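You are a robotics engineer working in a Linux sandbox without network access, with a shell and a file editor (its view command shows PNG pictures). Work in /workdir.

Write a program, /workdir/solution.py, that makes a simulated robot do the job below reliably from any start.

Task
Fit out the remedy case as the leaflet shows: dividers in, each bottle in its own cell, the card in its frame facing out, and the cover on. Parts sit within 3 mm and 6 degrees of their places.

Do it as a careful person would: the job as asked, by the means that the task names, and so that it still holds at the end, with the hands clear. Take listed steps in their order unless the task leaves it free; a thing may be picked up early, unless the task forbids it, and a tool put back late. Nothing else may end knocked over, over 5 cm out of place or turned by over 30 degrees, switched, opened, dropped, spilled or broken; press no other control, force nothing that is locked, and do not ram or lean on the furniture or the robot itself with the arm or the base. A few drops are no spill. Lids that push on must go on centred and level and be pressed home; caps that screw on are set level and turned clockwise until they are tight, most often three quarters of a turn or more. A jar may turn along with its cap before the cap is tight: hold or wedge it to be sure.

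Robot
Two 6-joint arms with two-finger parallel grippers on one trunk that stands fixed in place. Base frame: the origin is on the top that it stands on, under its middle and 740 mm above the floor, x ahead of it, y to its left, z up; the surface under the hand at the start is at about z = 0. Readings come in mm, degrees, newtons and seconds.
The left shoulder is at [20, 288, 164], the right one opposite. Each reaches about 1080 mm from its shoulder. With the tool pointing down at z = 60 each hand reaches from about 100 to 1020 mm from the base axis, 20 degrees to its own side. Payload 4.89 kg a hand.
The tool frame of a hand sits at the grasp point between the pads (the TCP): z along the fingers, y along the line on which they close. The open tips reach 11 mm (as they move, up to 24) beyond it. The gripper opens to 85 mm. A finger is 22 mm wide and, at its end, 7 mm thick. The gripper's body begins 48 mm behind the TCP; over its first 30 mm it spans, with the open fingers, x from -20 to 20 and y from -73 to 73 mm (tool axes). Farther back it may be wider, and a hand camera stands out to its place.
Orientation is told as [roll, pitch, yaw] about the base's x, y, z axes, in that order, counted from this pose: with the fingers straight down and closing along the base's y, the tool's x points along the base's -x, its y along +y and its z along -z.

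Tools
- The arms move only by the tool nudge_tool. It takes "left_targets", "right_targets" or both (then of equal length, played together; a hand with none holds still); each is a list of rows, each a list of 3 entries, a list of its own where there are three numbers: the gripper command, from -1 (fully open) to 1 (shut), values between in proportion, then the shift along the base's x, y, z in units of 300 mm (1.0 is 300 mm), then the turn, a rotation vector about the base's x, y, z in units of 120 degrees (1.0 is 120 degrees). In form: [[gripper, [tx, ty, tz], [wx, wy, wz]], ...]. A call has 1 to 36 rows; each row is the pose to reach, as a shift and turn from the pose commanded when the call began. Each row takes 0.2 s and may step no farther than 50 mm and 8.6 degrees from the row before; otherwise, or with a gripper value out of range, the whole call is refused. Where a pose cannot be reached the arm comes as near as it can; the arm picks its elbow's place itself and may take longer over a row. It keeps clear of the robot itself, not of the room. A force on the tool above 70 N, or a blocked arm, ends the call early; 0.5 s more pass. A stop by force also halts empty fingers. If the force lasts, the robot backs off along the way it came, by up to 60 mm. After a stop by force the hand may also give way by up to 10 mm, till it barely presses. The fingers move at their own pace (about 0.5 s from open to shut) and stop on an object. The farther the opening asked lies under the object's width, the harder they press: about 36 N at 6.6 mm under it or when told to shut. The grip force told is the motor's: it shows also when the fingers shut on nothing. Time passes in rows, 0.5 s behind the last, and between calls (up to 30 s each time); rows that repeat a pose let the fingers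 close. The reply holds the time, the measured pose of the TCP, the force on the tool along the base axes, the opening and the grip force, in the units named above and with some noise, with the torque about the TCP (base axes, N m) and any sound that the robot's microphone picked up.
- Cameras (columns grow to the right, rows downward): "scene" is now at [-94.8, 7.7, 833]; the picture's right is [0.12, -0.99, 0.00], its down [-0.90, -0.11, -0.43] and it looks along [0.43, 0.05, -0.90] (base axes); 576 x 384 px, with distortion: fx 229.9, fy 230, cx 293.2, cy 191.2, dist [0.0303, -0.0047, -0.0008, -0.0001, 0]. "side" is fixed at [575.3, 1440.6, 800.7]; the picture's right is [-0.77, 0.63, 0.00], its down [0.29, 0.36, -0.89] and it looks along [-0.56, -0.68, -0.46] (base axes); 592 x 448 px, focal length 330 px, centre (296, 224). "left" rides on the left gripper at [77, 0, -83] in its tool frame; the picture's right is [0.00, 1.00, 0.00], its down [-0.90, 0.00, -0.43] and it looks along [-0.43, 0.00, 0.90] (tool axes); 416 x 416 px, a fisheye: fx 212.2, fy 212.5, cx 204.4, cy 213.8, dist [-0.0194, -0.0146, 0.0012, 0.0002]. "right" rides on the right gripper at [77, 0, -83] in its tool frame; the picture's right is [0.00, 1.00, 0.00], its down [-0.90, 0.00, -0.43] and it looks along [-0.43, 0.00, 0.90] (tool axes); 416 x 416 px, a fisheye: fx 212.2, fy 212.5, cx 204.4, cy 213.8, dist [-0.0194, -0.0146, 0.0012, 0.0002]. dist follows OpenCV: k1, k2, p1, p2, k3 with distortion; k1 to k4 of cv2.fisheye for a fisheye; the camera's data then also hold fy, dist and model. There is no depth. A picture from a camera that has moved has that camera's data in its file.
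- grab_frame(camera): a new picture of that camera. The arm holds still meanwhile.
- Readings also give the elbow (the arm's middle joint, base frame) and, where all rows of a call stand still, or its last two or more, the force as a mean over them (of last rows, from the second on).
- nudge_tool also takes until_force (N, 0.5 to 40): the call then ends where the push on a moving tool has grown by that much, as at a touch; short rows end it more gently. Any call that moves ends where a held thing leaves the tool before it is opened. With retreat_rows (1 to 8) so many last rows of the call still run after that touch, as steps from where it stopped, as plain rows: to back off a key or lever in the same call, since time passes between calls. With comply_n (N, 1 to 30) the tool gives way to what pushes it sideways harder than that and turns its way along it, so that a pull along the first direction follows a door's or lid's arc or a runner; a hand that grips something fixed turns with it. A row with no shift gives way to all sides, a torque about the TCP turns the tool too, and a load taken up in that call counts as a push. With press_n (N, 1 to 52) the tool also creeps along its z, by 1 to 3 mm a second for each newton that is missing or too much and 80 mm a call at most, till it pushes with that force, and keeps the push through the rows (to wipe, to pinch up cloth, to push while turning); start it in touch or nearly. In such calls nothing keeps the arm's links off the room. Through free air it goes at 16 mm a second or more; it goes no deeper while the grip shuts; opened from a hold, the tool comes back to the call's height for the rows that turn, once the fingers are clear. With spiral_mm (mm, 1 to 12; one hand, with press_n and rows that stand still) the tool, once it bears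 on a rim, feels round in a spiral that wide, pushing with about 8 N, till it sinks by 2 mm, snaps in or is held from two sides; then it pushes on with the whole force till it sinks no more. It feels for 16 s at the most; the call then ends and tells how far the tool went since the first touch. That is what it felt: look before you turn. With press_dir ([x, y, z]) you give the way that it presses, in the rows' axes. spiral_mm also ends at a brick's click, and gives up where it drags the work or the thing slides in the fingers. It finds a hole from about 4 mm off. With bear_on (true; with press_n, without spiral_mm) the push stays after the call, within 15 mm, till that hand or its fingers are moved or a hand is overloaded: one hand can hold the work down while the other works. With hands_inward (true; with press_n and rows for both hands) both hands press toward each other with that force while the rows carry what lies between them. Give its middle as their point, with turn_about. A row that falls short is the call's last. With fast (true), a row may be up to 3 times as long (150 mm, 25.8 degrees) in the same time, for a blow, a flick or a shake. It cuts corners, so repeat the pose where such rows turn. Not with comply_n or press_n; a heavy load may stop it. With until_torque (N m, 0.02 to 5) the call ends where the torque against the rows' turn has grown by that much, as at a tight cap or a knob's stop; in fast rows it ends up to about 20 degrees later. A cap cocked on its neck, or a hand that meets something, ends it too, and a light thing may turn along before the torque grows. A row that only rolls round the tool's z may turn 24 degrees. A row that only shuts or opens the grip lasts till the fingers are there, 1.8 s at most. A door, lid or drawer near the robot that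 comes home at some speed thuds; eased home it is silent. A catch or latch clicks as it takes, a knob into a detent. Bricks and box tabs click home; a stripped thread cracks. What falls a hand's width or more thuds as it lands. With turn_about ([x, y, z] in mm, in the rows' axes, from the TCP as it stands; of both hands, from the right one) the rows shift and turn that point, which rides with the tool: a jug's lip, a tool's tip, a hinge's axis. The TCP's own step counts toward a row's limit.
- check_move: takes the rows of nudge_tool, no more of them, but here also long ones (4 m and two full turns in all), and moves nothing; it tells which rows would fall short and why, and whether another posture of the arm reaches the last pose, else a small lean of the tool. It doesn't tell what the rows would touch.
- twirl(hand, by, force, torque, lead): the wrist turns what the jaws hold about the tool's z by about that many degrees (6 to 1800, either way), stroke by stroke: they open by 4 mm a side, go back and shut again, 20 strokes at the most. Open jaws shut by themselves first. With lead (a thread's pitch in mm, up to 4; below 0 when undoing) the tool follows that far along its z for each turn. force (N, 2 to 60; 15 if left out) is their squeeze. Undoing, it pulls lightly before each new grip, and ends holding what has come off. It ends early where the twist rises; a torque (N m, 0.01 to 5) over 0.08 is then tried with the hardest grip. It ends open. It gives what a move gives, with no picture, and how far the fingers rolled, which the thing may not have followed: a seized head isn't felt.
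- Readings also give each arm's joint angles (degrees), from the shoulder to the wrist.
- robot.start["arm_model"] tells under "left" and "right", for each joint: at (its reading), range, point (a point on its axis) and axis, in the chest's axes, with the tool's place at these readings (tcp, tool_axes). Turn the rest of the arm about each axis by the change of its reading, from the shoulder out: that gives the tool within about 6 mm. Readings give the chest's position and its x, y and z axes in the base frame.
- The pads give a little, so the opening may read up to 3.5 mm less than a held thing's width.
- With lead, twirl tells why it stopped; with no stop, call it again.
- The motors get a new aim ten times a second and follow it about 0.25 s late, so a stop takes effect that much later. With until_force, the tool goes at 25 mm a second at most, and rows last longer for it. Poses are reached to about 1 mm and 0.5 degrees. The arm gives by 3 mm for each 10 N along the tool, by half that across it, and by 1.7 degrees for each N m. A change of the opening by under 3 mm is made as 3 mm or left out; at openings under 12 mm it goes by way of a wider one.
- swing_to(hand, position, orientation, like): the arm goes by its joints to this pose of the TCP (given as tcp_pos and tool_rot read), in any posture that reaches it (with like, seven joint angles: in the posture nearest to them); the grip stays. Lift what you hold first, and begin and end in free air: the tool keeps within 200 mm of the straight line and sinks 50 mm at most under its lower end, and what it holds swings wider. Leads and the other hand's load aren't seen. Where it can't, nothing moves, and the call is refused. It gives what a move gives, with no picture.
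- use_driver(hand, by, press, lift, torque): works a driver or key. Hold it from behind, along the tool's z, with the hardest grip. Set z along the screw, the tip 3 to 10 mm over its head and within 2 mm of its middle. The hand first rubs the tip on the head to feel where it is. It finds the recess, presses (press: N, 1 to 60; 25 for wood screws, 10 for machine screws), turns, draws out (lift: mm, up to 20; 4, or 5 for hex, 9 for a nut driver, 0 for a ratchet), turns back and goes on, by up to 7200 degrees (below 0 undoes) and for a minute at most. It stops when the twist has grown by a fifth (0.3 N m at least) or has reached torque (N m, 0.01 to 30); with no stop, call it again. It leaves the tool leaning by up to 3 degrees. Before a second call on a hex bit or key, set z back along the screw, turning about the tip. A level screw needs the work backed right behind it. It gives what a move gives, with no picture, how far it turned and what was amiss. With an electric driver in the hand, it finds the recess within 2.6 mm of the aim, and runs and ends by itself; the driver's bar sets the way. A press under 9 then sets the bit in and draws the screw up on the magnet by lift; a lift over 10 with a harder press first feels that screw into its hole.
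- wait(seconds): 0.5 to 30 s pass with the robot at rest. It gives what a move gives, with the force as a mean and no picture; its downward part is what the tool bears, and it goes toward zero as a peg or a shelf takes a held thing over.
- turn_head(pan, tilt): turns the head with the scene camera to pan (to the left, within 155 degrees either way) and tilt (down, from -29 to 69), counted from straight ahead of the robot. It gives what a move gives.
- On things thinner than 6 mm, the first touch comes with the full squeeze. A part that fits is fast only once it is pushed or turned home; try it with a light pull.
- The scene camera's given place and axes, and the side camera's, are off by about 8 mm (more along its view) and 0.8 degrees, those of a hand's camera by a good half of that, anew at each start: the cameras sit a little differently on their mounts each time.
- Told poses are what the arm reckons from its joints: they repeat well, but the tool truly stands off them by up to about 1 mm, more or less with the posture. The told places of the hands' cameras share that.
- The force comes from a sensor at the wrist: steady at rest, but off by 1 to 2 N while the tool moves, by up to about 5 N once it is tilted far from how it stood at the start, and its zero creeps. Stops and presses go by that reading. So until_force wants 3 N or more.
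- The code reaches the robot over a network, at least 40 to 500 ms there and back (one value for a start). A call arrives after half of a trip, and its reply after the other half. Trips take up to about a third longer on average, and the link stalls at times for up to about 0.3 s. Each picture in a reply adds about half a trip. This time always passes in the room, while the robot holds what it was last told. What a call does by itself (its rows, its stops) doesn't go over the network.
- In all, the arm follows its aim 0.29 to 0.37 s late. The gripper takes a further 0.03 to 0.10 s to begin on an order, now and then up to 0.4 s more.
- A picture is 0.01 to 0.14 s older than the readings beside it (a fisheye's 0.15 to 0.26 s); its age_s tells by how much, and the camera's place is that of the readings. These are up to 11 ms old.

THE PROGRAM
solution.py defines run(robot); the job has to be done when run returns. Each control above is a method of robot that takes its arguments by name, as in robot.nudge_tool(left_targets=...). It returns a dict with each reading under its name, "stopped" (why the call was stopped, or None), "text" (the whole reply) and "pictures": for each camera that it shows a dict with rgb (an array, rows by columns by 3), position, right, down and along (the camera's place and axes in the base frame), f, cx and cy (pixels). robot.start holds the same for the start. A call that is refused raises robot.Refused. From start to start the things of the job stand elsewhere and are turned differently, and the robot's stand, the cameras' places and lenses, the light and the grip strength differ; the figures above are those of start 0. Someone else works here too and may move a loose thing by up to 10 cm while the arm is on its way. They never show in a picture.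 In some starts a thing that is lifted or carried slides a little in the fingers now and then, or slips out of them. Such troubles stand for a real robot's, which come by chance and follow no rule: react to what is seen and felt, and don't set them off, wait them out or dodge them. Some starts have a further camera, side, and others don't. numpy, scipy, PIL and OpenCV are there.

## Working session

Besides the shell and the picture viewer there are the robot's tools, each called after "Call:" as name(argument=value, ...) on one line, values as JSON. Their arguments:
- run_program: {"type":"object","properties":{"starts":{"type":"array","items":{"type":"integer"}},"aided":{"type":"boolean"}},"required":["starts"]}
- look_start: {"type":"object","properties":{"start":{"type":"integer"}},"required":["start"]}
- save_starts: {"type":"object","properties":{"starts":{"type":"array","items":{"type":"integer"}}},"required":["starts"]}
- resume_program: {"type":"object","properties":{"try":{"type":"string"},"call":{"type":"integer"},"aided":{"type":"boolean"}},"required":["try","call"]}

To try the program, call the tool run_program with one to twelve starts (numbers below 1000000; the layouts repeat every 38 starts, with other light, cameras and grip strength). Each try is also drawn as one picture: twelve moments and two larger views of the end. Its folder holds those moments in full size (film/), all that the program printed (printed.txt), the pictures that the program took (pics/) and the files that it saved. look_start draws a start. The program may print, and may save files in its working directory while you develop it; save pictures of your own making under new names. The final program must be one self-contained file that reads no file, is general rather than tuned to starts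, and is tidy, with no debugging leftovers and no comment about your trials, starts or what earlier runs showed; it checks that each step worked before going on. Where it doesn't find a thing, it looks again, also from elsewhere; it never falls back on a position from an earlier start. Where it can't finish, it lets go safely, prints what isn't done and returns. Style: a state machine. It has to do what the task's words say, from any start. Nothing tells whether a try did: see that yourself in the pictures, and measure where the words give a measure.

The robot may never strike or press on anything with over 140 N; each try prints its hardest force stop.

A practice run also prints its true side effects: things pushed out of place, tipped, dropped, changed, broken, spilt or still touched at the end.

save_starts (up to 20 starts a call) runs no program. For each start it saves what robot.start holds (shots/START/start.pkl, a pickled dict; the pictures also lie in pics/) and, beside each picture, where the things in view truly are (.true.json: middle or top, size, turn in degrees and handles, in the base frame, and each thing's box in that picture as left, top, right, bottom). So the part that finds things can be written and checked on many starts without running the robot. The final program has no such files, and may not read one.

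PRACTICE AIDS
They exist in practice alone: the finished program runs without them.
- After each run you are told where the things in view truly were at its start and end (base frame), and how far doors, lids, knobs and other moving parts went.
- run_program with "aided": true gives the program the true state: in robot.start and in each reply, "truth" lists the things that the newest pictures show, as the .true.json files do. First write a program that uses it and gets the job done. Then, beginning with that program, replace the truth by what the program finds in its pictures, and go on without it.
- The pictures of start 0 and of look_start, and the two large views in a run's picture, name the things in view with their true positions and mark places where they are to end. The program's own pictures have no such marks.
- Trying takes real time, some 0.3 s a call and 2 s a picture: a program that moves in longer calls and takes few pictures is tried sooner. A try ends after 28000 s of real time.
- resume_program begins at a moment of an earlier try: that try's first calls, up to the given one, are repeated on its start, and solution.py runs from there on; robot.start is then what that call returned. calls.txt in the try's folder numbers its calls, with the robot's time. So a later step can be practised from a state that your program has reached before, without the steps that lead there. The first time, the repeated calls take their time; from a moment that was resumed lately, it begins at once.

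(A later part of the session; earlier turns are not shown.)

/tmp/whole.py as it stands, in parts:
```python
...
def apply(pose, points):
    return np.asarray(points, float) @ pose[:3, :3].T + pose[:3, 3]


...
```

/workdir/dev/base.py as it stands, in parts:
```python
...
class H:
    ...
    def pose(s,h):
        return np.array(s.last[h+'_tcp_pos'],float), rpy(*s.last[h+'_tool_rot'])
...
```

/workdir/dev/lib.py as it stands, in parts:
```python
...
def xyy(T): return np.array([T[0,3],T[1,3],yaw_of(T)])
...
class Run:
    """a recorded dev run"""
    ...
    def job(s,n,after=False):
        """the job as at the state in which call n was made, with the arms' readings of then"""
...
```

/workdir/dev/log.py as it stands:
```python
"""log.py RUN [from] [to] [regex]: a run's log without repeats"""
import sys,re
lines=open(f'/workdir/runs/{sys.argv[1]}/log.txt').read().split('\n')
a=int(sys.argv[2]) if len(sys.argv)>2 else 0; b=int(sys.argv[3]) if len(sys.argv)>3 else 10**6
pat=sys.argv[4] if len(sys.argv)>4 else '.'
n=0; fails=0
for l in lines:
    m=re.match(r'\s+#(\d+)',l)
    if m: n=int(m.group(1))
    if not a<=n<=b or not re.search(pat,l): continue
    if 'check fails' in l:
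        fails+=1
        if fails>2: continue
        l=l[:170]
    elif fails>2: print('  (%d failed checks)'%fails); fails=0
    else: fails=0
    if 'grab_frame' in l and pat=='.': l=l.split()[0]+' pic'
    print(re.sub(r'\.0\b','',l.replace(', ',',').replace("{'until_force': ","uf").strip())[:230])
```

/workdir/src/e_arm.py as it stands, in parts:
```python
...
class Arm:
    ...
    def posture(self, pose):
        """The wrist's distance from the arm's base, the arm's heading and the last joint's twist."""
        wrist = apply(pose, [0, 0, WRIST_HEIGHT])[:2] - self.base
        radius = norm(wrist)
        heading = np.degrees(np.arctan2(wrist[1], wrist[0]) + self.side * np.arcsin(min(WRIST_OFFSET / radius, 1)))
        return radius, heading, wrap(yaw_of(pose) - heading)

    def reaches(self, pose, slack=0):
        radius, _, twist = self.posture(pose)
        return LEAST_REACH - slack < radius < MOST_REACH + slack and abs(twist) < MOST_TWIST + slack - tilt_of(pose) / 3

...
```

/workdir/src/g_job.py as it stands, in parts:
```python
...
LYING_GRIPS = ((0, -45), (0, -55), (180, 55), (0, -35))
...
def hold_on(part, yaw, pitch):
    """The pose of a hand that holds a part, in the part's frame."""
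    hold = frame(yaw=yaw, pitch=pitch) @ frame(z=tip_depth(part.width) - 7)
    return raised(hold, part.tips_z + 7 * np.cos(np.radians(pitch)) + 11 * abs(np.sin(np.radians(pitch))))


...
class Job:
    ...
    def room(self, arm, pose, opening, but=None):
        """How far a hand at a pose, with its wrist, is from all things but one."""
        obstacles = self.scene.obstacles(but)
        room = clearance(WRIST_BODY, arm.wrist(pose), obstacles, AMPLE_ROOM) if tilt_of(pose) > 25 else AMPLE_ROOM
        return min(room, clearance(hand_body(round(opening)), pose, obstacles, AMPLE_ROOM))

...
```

```bash
cd /workdir; python3 dev/log.py 023_start1 125 152 | cut -c1-260; cd dev; cat > t35.py <<'E'
from lib import *
r=Run('023_start1')
for n in (179,180): print(r.rec[n][2]['text'][-700:]); print()
E
python3 t35.py
```

```text
#125 277s l rows 14  pos [308.3,439.3,159.8] rot [0.3,24,75.4] F [-1.8,-0.5,-1.3] T [-0.02,-0.22,0.1] w 16.8
#126 278s l rows 3  pos [308.3,439.3,159.8] rot [0.3,24,75.4] F [-1.8,0,-1.5] T [-0.08,-0.22,0.1] w 20.8
#127 pic
fit see_rack q 0.95 n 189 at [342.7,422.4,0,0,0,-104.8] moved [0.8,1.5,0,0,0,-0.3]
fit see_part q 1.00 n 94 at [308,432,6,0,0,-104.8] moved [-0.4,0,0,0,0,0]
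GRASP short divider 2
#128 281s l rows 5  pos [310.4,438.4,72.3] rot [0.2,23.9,75.3] F [-1.6,0,-1.4] T [-0.07,-0.19,0.13] w 20.8
#129 283s l rows 7 uf6} pos [309.9,439.1,43.3] rot [0.2,23.8,75.3] F [-1.9,0.1,-1.3] T [-0.1,-0.26,0.12] w 20.8
#130 285s l rows 3  pos [309.8,439.1,43.4] rot [0.2,23.8,75.3] F [-2.8,0.3,-1.2] T [-0.07,-0.3,0.15] w 4
#131 pic
held short divider [1.9,-0.1,-22.5] tilt 0
fit see_hold q 0.73 n 137 at [308.7,432.1,6,-0.2,0.2,-105.3] moved [0.3,0.8,0,0,0,-0.5]
CARRY short divider 2
#132 288s l rows 10  pos [309.5,438.9,167.3] rot [0.2,23.9,75.3] F [-1.3,0.4,-2.1] T [-0.16,-0.15,0.09] w 4
#134 292s l rows 14  pos [284.2,157.3,166.9] rot [-0.2,23.7,-0.6] F [-1.3,1,-2.6] T [-0.1,-0.05,0.11] w 4
#135 pic
held short divider [1.8,-0.3,-22] tilt 0
fit see_case q 0.93 n 742 at [263.9,200.8,0,0,0,-90.7] moved [-0.4,0.3,0,0,0,0]
INSERT short divider 2
#137 295s l rows 3  pos [270.5,114,99.6] rot [0.1,23.9,-0.2] F [-1.5,1.3,-2.3] T [-0.13,-0.06,0.13] w 4
#138 298s l rows 19 uf14} pos [270.7,114.1,85.5] rot [0.1,23.9,-0.2] F [-1.3,0.7,-1.1] T [-0.08,-0.09,0.07] w 4 STOP stopped in row 14 (left hand): the force on the tool changed by as much as was asked; the commanded pose now lies
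#139 300s l rows 6  pos [269.6,157.9,90.2] rot [0.1,23.8,-0.2] F [-1.8,0.8,-2.8] T [-0.06,-0.13,0.09] w 4
#140 pic
held short divider [1.6,-1,-22.5] tilt 0
fit see_hold q 0.73 n 139 at [262.6,156.8,52.7,-0,0.1,179.1] moved [-0,0.4,-0,0,0,-0.1]
fit see_case q 0.87 n 720 at [264.1,200.9,0,0,0,-90.8] moved [-0.1,0.2,0,0,0,-0]
#141 302s l rows 2  pos [270.6,157.8,90.2] rot [-0.1,22,-0.2] F [-1.8,1.1,-2.5] T [-0.13,-0.12,0.1] w 4
#142 310s l rows 36 uf8} pos [269.9,157.6,77.4] rot [-0.1,21.4,-0.2] F [-1.9,-0.3,-1.8] T [-0.23,-0.11,0.14] w 4
#143 316s l rows 22 uf8} pos [268.1,158.4,72.8] rot [-0.2,23.9,-0.2] F [-0.9,1.6,-2.9] T [-0.19,-0.12,0.12] w 4
TRUTH walnut remedy case [260,201,24] yaw -90 -> [258,202,24] yaw -91 tilt 0
#144 317s l rows 2  pos [267.9,158.4,73.6] rot [-0.2,23.9,-0.2] F [-0.9,1.5,-2.7] T [-0.16,-0.03,0.11] w 4
#145 323s l rows 26 uf14} pos [268.6,158.2,45.4] rot [-0.1,24,-0.2] F [-0.6,-1,-1.2] T [-0.19,-0.03,0.13] w 4 STOP stopped in row 24 (left hand): the force on the tool changed by as much as was asked; the commanded pose now lies o
RELEASE short divider 2
#146 324s l rows 3  pos [267.9,159,45.5] rot [0,24,-0.2] F [-1.7,1.3,-2.1] T [-0.13,-0.11,0.12] w 16.8
#147 326s l rows 6  pos [268,159.8,159.6] rot [0,24,-0.2] F [-2,1.4,-2.5] T [-0.16,-0.13,0.08] w 16.8
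CHECK short divider 2
#148 pic
fit see_case q 0.85 n 719 at [261.3,200.9,0,0,0,-91] moved [0,-0.7,0,0,0,-0.2]
fit offset_in_case q 1.00 n 108 at [260.6,157.1,8,0,0,-1] moved [-0,0.2,0,0,0,-0]
CHOOSE
APPROACH short divider 3
#149 check fails: left hand would fall short: row 14 (row 14: the arm would meet the robot's body; short by 12 mm and 0 degrees; another posture of the arm reaches
#152 332s l rows 16  pos [450,285.4,599.8] rot [0.2,0,0] F [0,0.2,-1] T [-0.05,-0.02,0.02] w 16.8
eft_tool_rot: [0.2, 0.0, 0.1]
left_contact_force: [-0.3, 0.2, -0.8]
left_wrist_torque: [-0.05, -0.05, 0.01]
left_grip_width: 16.8
left_grip_force: 0.0
left_joint angles: [0.2, -1.2, 0.0, 51.0, 49.8, 90.2, 0.3]
left_elbow: [51.0, 412.8, 589.1]
right_tcp_pos: [257.8, 245.1, 76.2]
right_tool_rot: [-0.3, -12.9, -0.5]
right_contact_force: [0.3, 0.0, 0.0]
right_wrist_torque: [-0.01, 0.09, 0.01]
right_grip_width: 4.0
right_grip_force: 27.5
right_joint angles: [66.5, 34.2, 0.0, 88.4, 127.5, 102.0, 66.5]
right_elbow: [149.1, -198.3, 515.0]
right joints allow a turn about the tool's z of: [100.0, -240.0]
chest position: [-0.1, 0.0, 164.1]
chest axes: [[1.0, 0.0, 0.0], [0.0, 1.0, 0.0], [0.0, 0.0, 1.0]]

force: 0.0
left_joint angles: [0.2, -1.2, 0.0, 51.0, 49.8, 90.2, 0.3]
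left_elbow: [51.0, 412.8, 589.1]
right_tcp_pos: [257.6, 245.6, 76.0]
right_tool_rot: [-0.4, -12.9, -0.5]
right_contact_force: [0.9, -2.1, 0.4]
right_wrist_torque: [-0.07, 0.04, 0.02]
right_grip_width: 4.0
right_grip_force: 27.3
right_joint angles: [66.5, 34.3, 0.0, 88.3, 127.4, 102.1, 66.6]
right_elbow: [148.9, -197.0, 515.0]
right hand out of reach, approached as far as the arm can: row 5 (row 5: the arm would meet the other arm; short by 3.0 mm and 0.0 degrees)
right joints allow a turn about the tool's z of: [10.0, -240.0]
chest position: [-0.1, 0.0, 164.1]
chest axes: [[1.0, 0.0, 0.0], [0.0, 1.0, 0.0], [0.0, 0.0, 1.0]]
```

```bash
cd /workdir; for s in 2 21; do python3 dev/log.py 023_start$s 500 540 | cut -c1-210 | grep -v " pic\|rows"; done; cd dev; cat > t35.py <<'E'
from lib import *
for s in (2,21):
    r=Run(f'023_start{s}'); n=[x[0] for x in r.states if x[1]=='approach'][-1]; j=r.job(n+1); p=j.part
    print(s,apply(p.pose,[0,0,35]),p.pose[:3,2],'case',xyy(j.scene.case))
    for arm in j.arms:
        for y,pi in LYING_GRIPS+((0,-90),(180,90),(0,-70),(180,70),(0,-110),(180,110)):
            h=p.pose@hold_on(p,y,pi); print('  ',arm.name,y,pi,arm.reaches(h),np.array(arm.posture(h)).round(),round(j.room(arm,h,42,p),1))
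E
python3 t35.py
```

```text
fit see_case q 0.62 n 4294 at [319,155.9,0,0,0,-87.6] moved [1.2,-1.2,0,0,0,-0.6]
cpu 6.1
CHOOSE
APPROACH green pill bottle
SEARCH green pill bottle
fit see_case q 0.61 n 4487 at [318.7,155.9,0,0,0,-87.5] moved [-0,-0.3,0,0,0,0.1]
CHOOSE
APPROACH green pill bottle
SEARCH green pill bottle
fit see_case q 0.73 n 4753 at [288,24.1,0,0,0,-92.5] moved [-0.9,0.3,0,0,0,-0.1]
CHOOSE
APPROACH green pill bottle
SEARCH green pill bottle
fit see_case q 0.73 n 4675 at [287.8,24,0,0,0,-92.6] moved [0,-0.1,0,0,0,-0]
CHOOSE
APPROACH green pill bottle
SEARCH green pill bottle
2 [126.93 140.25  17.1 ] [-0.73 -0.69  0.  ] case [318.69 156.02 -87.5 ]
   left 0 -45 True [437. -84. -53.] -31.2
   left 0 -55 True [410. -80. -56.] -15.5
   left 180 55 True [410. -80. 124.] -40.4
   left 0 -35 True [461. -87. -50.] -31.7
   left 0 -90 True [304. -56. -81.] 10.0
   left 180 90 True [304. -56.  99.] 10.0
   left 0 -70 True [364. -72. -65.] 6.6
   left 180 70 True [364. -72. 115.] -21.2
   left 0 -110 True [ 263.  -34. -102.] -1.9
   left 180 110 True [263. -34.  78.] -1.9
   right 0 -45 True [422.  84. 140.] -31.2
   right 0 -55 True [440.  81. 143.] -12.3
   right 180 55 True [440.  81. -37.] -40.4
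   right 0 -35 True [408.  86. 137.] -31.7
   right 0 -90 True [541.  71. 153.] 10.0
   right 180 90 True [541.  71. -27.] 10.0
   right 0 -70 True [477.  76. 147.] 6.6
   right 180 70 True [477.  76. -33.] -21.2
   right 0 -110 True [612.  67. 157.] -1.9
   right 180 110 True [612.  67. -23.] -1.9
21 [191.3  137.83  17.1 ] [-0.74 -0.67  0.  ] case [287.8   23.73 -92.51]
   left 0 -45 True [427. -76. -62.] -24.7
   left 0 -55 True [403. -71. -67.] -13.0
   left 180 55 True [403. -71. 113.] -7.6
   left 0 -35 True [448. -79. -59.] -28.3
   left 0 -90 True [322. -46. -92.] 7.4
   left 180 90 True [322. -46.  88.] 7.4
   left 0 -70 True [365. -62. -76.] 10.0
   left 180 70 True [365. -62. 104.] -8.4
   left 0 -110 True [ 299.  -27. -111.] -2.2
   left 180 110 True [299. -27.  69.] -2.2
   right 0 -45 True [415.  75. 147.] -22.5
   right 0 -55 True [437.  73. 149.] -13.0
   right 180 55 True [437.  73. -31.] -7.6
   right 0 -35 True [398.  78. 144.] -28.3
   right 0 -90 True [548.  64. 158.] 7.4
   right 180 90 True [548.  64. -22.] 7.4
   right 0 -70 True [479.  69. 153.] 10.0
   right 180 70 True [479.  69. -27.] -8.4
   right 0 -110 False [624.  61. 161.] -2.2
   right 180 110 True [624.  61. -19.] -2.2
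```

```bash
cd /workdir; ls; wc -l src/*; ls runs | tail -30; cat src/a_head.py src/b_parts.py src/c_gripper.py
```

```text
dev
pics
runs
shots
solution.py
src
start0
v
  196 src/a_head.py
  136 src/b_parts.py
   41 src/c_gripper.py
  372 src/d_vision.py
  148 src/e_arm.py
  175 src/f_scene.py
  598 src/g_job.py
 1666 total
020_start19
020_start21
020_start25
020_start26
020_start27
020_start28
020_start29
020_start30
020_start32
021_start18
021_start19
021_start2
021_start21
021_start3
021_start30
021_start31
021_start34
021_start35
021_start36
021_start37
021_start8
022_start3
023_start1
023_start14
023_start2
023_start21
023_start31
023_start33
023_start34
023_start5
"""Fits out the remedy case: dividers, bottles, card and cover.

All seeing is done with the two hand cameras, by fitting models of the parts to the pictures.
Lengths are in mm, angles in degrees, poses are 4 x 4 matrices in the base frame.
"""
import copy
import heapq
import itertools
from dataclasses import dataclass
from enum import Enum, auto
from functools import cache, cached_property

import cv2
import numpy as np
from numpy.linalg import inv, norm
from scipy import ndimage
from scipy.optimize import least_squares, linear_sum_assignment
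from scipy.spatial.transform import Rotation


# ---------------------------------------------------------------- geometry

def frame(x=0.0, y=0.0, z=0.0, yaw=0.0, pitch=0.0, roll=0.0):
    pose = np.eye(4)
    pose[:3, :3] = Rotation.from_euler("xyz", [roll, pitch, yaw], degrees=True).as_matrix()
    pose[:3, 3] = x, y, z
    return pose


def small_move(step):
    """The pose of a shift (first three numbers) and a rotation vector (last three)."""
    pose = np.eye(4)
    pose[:3, :3] = Rotation.from_rotvec(np.radians(step[3:6])).as_matrix()
    pose[:3, 3] = step[:3]
    return pose


def shifted(pose, shift):
    moved = pose.copy()
    moved[:3, 3] += shift
    return moved


def raised(pose, height):
    return shifted(pose, [0, 0, height])


def apply(pose, points):
    return np.asarray(points, float) @ pose[:3, :3].T + pose[:3, 3]


def turn_between(start, end):
    return Rotation.from_matrix(end[:3, :3] @ start[:3, :3].T).as_rotvec(degrees=True)


def gap_between(start, end):
    return norm(end[:3, 3] - start[:3, 3])


def blend(start, end, share):
    pose = shifted(start, share * (end[:3, 3] - start[:3, 3]))
    pose[:3, :3] = Rotation.from_rotvec(np.radians(share * turn_between(start, end))).as_matrix() @ start[:3, :3]
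    return pose


def yaw_of(pose):
    """Heading of a pose, taken from its y axis so that a pitch does not affect it."""
    return np.degrees(np.arctan2(-pose[0, 1], pose[1, 1]))


def tilt_of(pose):
    return np.degrees(np.arccos(np.clip(pose[2, 2], -1, 1)))


def is_lying(pose):
    return tilt_of(pose) > 45


def wrap(angle):
    return (angle + 180) % 360 - 180


def unit(vectors):
    return vectors / (norm(vectors, axis=-1, keepdims=True) + 1e-12)


class Solid:
    """A thing made of boxes: (x0, x1, y0, y1, z0, z1, tone of the top, tone of the sides).

    The tones tell how bright it looks in the picture layer that it is seen by.
    """

    def __init__(self, boxes, layer="pale", background=2.5):
        table = np.array([(*box, 0, 0)[:8] for box in boxes], float)
        self.low = np.minimum(table[:, 0:6:2], table[:, 1:6:2])
        self.high = np.maximum(table[:, 0:6:2], table[:, 1:6:2])
        self.tones, self.layer, self.background = table[:, 6:], layer, background

    def cast(self, origin, rays):
        """For each ray, the multiple of it at which it meets the solid, and the tone there."""
        with np.errstate(divide="ignore", invalid="ignore"):
            first = (self.low - origin).T[:, None] / rays.T[..., None]
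            second = (self.high - origin).T[:, None] / rays.T[..., None]
        entries = np.minimum(first, second)
        enter, leave = entries.max(0), np.maximum(first, second).min(0)
        enter = np.where((enter <= leave) & (enter > 0), enter, np.inf)
        rows, box = np.arange(len(rays)), enter.argmin(1)
        reach, on_side = enter[rows, box], entries[:, rows, box].argmax(0) != 2
        return reach, np.where(np.isfinite(reach), self.tones[box, on_side.astype(int)], self.background)

    def distance(self, points):
        """How far the nearest of the points is from the solid; below zero if it is inside."""
        beyond = np.maximum(self.low.T[:, None] - points.T[..., None], points.T[..., None] - self.high.T[:, None])
        return (norm(np.maximum(beyond, 0), axis=0) + np.minimum(beyond.max(0), 0)).min(initial=np.inf)

    @cached_property
    def edges(self):
        points, directions = [], []
        for low, high, axis in ((low, high, axis) for low, high in zip(self.low, self.high) for axis in range(3)):
            length = high[axis] - low[axis]
            count = max(2 if length > 3 else 1, round(length / 4))
            others = [other for other in range(3) if other != axis]
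            for corner in itertools.product(*[(low[other], high[other]) for other in others]):
                line = np.empty((count, 3))
                line[:, axis], line[:, others] = low[axis] + (np.arange(count) + 0.5) * length / count, corner
                points.append(line)
                directions.append(np.tile(np.eye(3)[axis], (count, 1)))
        return np.concatenate(points), np.concatenate(directions)

    def outline(self, origin):
        """Points along the edges, and the edges' directions."""
        return self.edges


class Lathe:
    """A thing made of cylinders round its z axis: (radius, z0, z1, tone)."""

    def __init__(self, cylinders, layer=None):
        self.radii, self.bottoms, self.tops, self.tones = np.array([(*row, 0)[:4] for row in cylinders], float).T
        self.layer = layer

    def cast(self, origin, rays):
        flat = np.maximum((rays[:, :2] ** 2).sum(1), 1e-12)[:, None]
        nearest = -(rays[:, :2] @ origin[:2])[:, None] / flat
        with np.errstate(divide="ignore", invalid="ignore"):
            half = np.sqrt(nearest ** 2 - (origin[:2] @ origin[:2] - self.radii ** 2) / flat)
            first, second = (self.bottoms - origin[2]) / rays[:, 2:], (self.tops - origin[2]) / rays[:, 2:]
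        enter = np.maximum(nearest - half, np.minimum(first, second))
        leave = np.minimum(nearest + half, np.maximum(first, second))
        enter = np.where((enter <= leave) & (enter > 0), enter, np.inf)
        reach = enter.min(1)
        return reach, np.where(np.isfinite(reach), self.tones[enter.argmin(1)], 0.0)

    def distance(self, points):
        aside = norm(points[:, :2], axis=1)[:, None] - self.radii
        along = np.maximum(self.bottoms - points[:, 2:], points[:, 2:] - self.tops)
        outside = np.hypot(np.maximum(aside, 0), np.maximum(along, 0))
        return (outside + np.minimum(np.maximum(aside, along), 0)).min(initial=np.inf)

    @cached_property
    def edges(self):
        points, directions = [], []
        for radius, bottom, top in zip(self.radii, self.bottoms, self.tops):
            angles = np.linspace(0, 2 * np.pi, 4 * round(radius * 0.6), endpoint=False)
            ring = np.c_[np.cos(angles), np.sin(angles), 0 * angles]
            points += [ring * radius + [0, 0, z] for z in (bottom, top)]
            directions += [np.cross([0, 0, 1], ring)] * 2
        return np.concatenate(points), np.concatenate(directions)

    def outline(self, origin):
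        """Points along the rims and along the sides as seen from origin, and their directions."""
        points, directions = [self.edges[0]], [self.edges[1]]
        bearing, distance = np.arctan2(origin[1], origin[0]), norm(origin[:2])
        for radius, bottom, top in zip(self.radii, self.bottoms, self.tops):
            heights = np.arange(bottom + 1.5, top, 3.0)
            for angle in bearing + np.arccos(min(radius / (distance + 1e-9), 1)) * np.array([-1, 1]):
                points.append(np.outer(heights, [0, 0, 1]) + radius * np.array([np.cos(angle), np.sin(angle), 0]))
                directions.append(np.tile([0.0, 0, 1], (len(heights), 1)))
        return np.concatenate(points), np.concatenate(directions)


def clearance(body, pose, obstacles, enough=30.0):
    """The smallest gap between a body and the obstacles (body, pose), counted up to `enough`."""
    own = apply(pose, body.edges[0])
    gap = enough
    for other, other_pose in obstacles:
        theirs = apply(other_pose, other.edges[0])
        low, high = np.maximum(own.min(0), theirs.min(0)) - gap, np.minimum(own.max(0), theirs.max(0)) + gap
        if (low < high).all():
            near_own, near_theirs = (points[((points > low) & (points < high)).all(1)] for points in (own, theirs))
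            gap = min(gap, other.distance(apply(inv(other_pose), near_own)), body.distance(apply(inv(pose), near_theirs)))
        if gap < 0:
            break
    return gap


# ---------------------------------------------------------------- the parts

PALE, WALNUT, BRASS, SHADOW = (5.0, 4.0), (2.0, 1.0), (4.5, 3.5), (0.5, 0.5)
FLOOR_Z, WALL_Z, LINER_Z = 8.0, 40.0, 48.0
LONG_SLOTS, SHORT_SLOTS = (22.0, -22.0), (0.0, 44.0, -44.0)
LONG, SHORT, DIVIDER_HEIGHT = 179.0, 135.0, 32.0
CARD_WIDTH, CARD_HEIGHT = 60.0, 42.0
FRAME_Y, FRAME_FLOOR_Z, FRAME_TOP_Z = -78.4, 14.0, 36.0
COVER_HEIGHT, KNOB_TOP = 80.0, 104.0
RACK_Z, RACK_PITCH = 6.0, 36.0

DARK, BULB, WHITE, LABEL, COLLAR = 0.0, 0.2, 0.5, 4.0, 5.0
PROFILES = {
    "dropper": [(16.7, 3.5, 44, LABEL), (16.7, 44, 50, DARK), (12, 50, 60, DARK), (11.6, 60, 74.5, COLLAR),
                (5.5, 74.5, 103, BULB)],
    "spray": [(15.7, 3.5, 50.5, LABEL), (15.7, 50.5, 55, DARK), (11, 55, 62, DARK), (11.1, 62, 75, COLLAR),
              (8, 75, 93, WHITE)],
    "pill": [(17.1, 3.5, 43, LABEL), (17.1, 43, 47, DARK), (12, 47, 54, DARK), (13.1, 54, 69, COLLAR)],
}
# The leaflet's rows from the back to the front, each from left to right.
ROWS = [("dropper", ("red", "yellow", "blue", "green")),
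        ("spray", ("green", "yellow", "red", "blue")),
        ("pill", ("blue", "green", "yellow", "red"))]
COLOURS = ROWS[0][1]


def between_slots(end, slots, width):
    """The stretches from -end to end that remain when slots of that width are cut out."""
    cuts = [-end] + [slot + side * width / 2 for slot in sorted(slots) for side in (-1, 1)] + [end]
    return list(zip(cuts[::2], cuts[1::2]))


def moved_boxes(boxes, place):
    """The boxes at a place that is turned by a multiple of 90 degrees."""
    return [(*apply(place, np.reshape(box[:6], (3, 2)).T).T.round(6).ravel(), *box[6:]) for box in boxes]


def case_boxes():
    """The case: x to the right and y to the back as seen from its card frame, z up from the table."""
    boxes = [(-96, 96, -74, 74, 0, FLOOR_Z, 1.5, 1.0), (-34, 34, -74, -77, 11, FRAME_TOP_Z, *BRASS),
             (-34, 34, -74, -82, 11, FRAME_FLOOR_Z, *BRASS)]
    for side in (-1, 1):
        boxes += [(-96, 96, side * 68, side * 74, 0, WALL_Z, *WALNUT),
                  (side * 90, side * 96, -74, 74, 0, WALL_Z, *WALNUT),
                  (side * 31, side * 34, -74, -82, 11, FRAME_TOP_Z, *BRASS),
                  (side * 26, side * 34, -80, -82, 11, FRAME_TOP_Z, *BRASS),
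                  (-89, 89, side * 64.1, side * 68, FLOOR_Z, WALL_Z - 0.5, *SHADOW),
                  (side * 86.1, side * 90, -67, 67, FLOOR_Z, WALL_Z - 0.5, *SHADOW)]
        for z0, z1, width, trim in ((FLOOR_Z, WALL_Z, 4.6, 0.0), (WALL_Z, LINER_Z, 5.4, 0.5)):
            boxes += [(x0, x1, side * 64, side * (68 - trim), z0, z1, *PALE)
                      for x0, x1 in between_slots(90 - trim, SHORT_SLOTS, width)]
            boxes += [(side * 86, side * (90 - trim), y0, y1, z0, z1, *PALE)
                      for y0, y1 in between_slots(68 - trim, LONG_SLOTS, width)]
    return boxes


def divider_boxes(length):
    """A divider: x along it, z up from its lower edge."""
    middle, tones = DIVIDER_HEIGHT / 2, (5.5, 4.0)
    if length == LONG:
        return [(-length / 2, length / 2, -2, 2, 0, middle, 3.5, 4.0)] + [
            (x0, x1, -2, 2, middle, DIVIDER_HEIGHT, *tones) for x0, x1 in between_slots(length / 2, SHORT_SLOTS, 5.4)]
    return [(-length / 2, length / 2, -2, 2, middle, DIVIDER_HEIGHT, *tones)] + [
        (x0, x1, -2, 2, 0, middle, *tones) for x0, x1 in between_slots(length / 2, LONG_SLOTS, 4.6)]


CASE_BODY = Solid([(-96, 96, -74, 74, 0, FLOOR_Z), (-34, 34, -74, -82, 0, FRAME_TOP_Z)] + [
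    box for side in (-1, 1) for box in (
        (-96, 96, side * 64, side * 74, 0, WALL_Z), (side * 86, side * 96, -74, 74, 0, WALL_Z),
        (-90, 90, side * 64, side * 68, 0, LINER_Z), (side * 86, side * 90, -68, 68, 0, LINER_Z))])
CASE_BLOCK = Solid([(-96, 96, -74, 74, 0, LINER_Z - 3)])
# The rack: y runs from the card to the long dividers.
RACK_BOXES = [(-50, 50, -120, 84, 0, RACK_Z, 2.6, 2.0), (16, 28, -120, 84, RACK_Z, 16, 3.0, 2.0),
              (-16, -28, -120, 84, RACK_Z, 16, 3.0, 2.0)]
RACK_BODY = Solid(RACK_BOXES)
# The leaflet's board: its foot lies along y at the origin, and it leans toward +x.
LEAFLET_LEAN, LEAFLET_WIDTH = 28.0, 426.0
LEAFLET_BODY = Solid([(0, 40, -LEAFLET_WIDTH / 2 - 8, LEAFLET_WIDTH / 2 + 8, 0, 320)])

ANY_YAW = tuple(range(0, 360, 15))


@dataclass(eq=False)
class Part:
    name: str
    kind: str
    looks: list                 # models by which it is seen
    body: object                # model by which it is kept clear of
    home: np.ndarray            # its place in the case's frame
    tips_z: float               # how high above its foot the finger tips take it
    width: float                # its width there
    grip_yaws: tuple            # from where it can be taken
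    home_yaws: tuple            # how it may be turned at its place
    boxes: list = None
    in_rack: np.ndarray = None  # its place in the rack's frame
    pose: np.ndarray = None
    origin: np.ndarray = None   # where it stood when it was last taken
    fitted: bool = False
    tries: int = 0

    @property
    def is_bottle(self):
        return self.kind in PROFILES

    @property
    def colour(self):
        return self.looks[0].layer


def make_parts():
    """The parts in the leaflet's order."""
    parts = []
    homes = [frame(0, y, FLOOR_Z) for y in LONG_SLOTS] + [frame(x, 0, FLOOR_Z, 90) for x in SHORT_SLOTS]
    for index, home in enumerate(homes):
        boxes = divider_boxes(LONG if index < 2 else SHORT)
        name = f"long divider {index + 1}" if index < 2 else f"short divider {index - 1}"
        parts.append(Part(name, "divider", [Solid(boxes)], Solid(boxes), home, 11, 4, (0, 180), (0, 180),
                          boxes, frame(0, RACK_PITCH * (2 - index), RACK_Z)))
    for row, (kind, colours) in enumerate(ROWS):
        radius, collar_z = next(cylinder[:2] for cylinder in PROFILES[kind] if cylinder[3] == COLLAR)
        for column, colour in enumerate(colours):
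            body = Lathe(PROFILES[kind], colour)
            home = frame(44 * column - 66, 44 - 44 * row, FLOOR_Z)
            parts.append(Part(f"{colour} {kind} bottle", kind, [body], body, home, collar_z + 1, 2 * radius, ANY_YAW, ANY_YAW))
    # The card has its print toward -y.
    boxes = [(-CARD_WIDTH / 2, CARD_WIDTH / 2, -1, 1, 0, CARD_HEIGHT, 5.5, 5.0)]
    parts.append(Part("card", "card", [Solid(boxes)], Solid(boxes), frame(0, FRAME_Y, FRAME_FLOOR_Z), 25, 2,
                      (0, 180), (0,), boxes, frame(0, -3 * RACK_PITCH, RACK_Z)))
    box = (-96, 96, -74, 74, 0, COVER_HEIGHT)
    looks = [Solid([(*box, 2.5, 0.5)]), Solid([(*box, 3.0, 3.0)], "walnut", 0.0),
             Lathe([(12.5, KNOB_TOP - 3, KNOB_TOP, COLLAR)], "yellow")]
    parts.append(Part("cover", "cover", looks, Solid([box, (-12, 12, -12, 12, 0, KNOB_TOP)]), frame(0, 0, WALL_Z),
                      83, 25, tuple(range(0, 360, 30)), (0, 180)))
    return parts


# ---------------------------------------------------------------- the gripper

# A hand's pose is that of its TCP with z up along the wrist, x away from the camera and y along
# the line on which the fingers close; with no yaw, pitch or roll the fingers point straight down.
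CAMERA_PLACE = np.array([-77.0, 0.0, 82.6])
WRIST_HEIGHT = 242.0
FULLY_OPEN = 85.0


def tip_depth(opening):
    """How far the finger tips reach beyond the TCP."""
    return float(np.interp(opening, [0, 20, 42, 64, 85], [24, 24, 22, 18, 11]))


def tips_z(hand):
    """The height of the lowest corner of nearly shut fingers."""
    return apply(hand, [(side, 0, -tip_depth(0)) for side in (-11, 11)])[:, 2].min()


def finger_boxes(opening):
    half, tip = opening / 2, -tip_depth(opening)
    boxes = [(-20, 20, -42, 42, 54, 90)]
    for side in (-1, 1):
        boxes += [(-11, 11, side * half, side * (half + 6.5), tip, tip + 10),
                  (-11, 11, side * half, side * (half + 11.5), tip + 10, tip + 42),
                  (-20, 20, side * (half + 4), side * (half + 31), tip + 42, tip + 66),
                  (-20, 20, side * min(half + 4, 14), side * (61 + half / 3), tip + 66, 85)]
    return boxes


@cache
def hand_body(opening):
    """The fingers with the camera and the wrist."""
    return Solid(finger_boxes(opening) + [(-98, -20, -22, 22, 66, 125), (-42, 42, -42, 42, 85, 280)])


def finger_screen(opening):
    """What the fingers hide from the camera."""
    return Solid(finger_boxes(opening + 3))
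```

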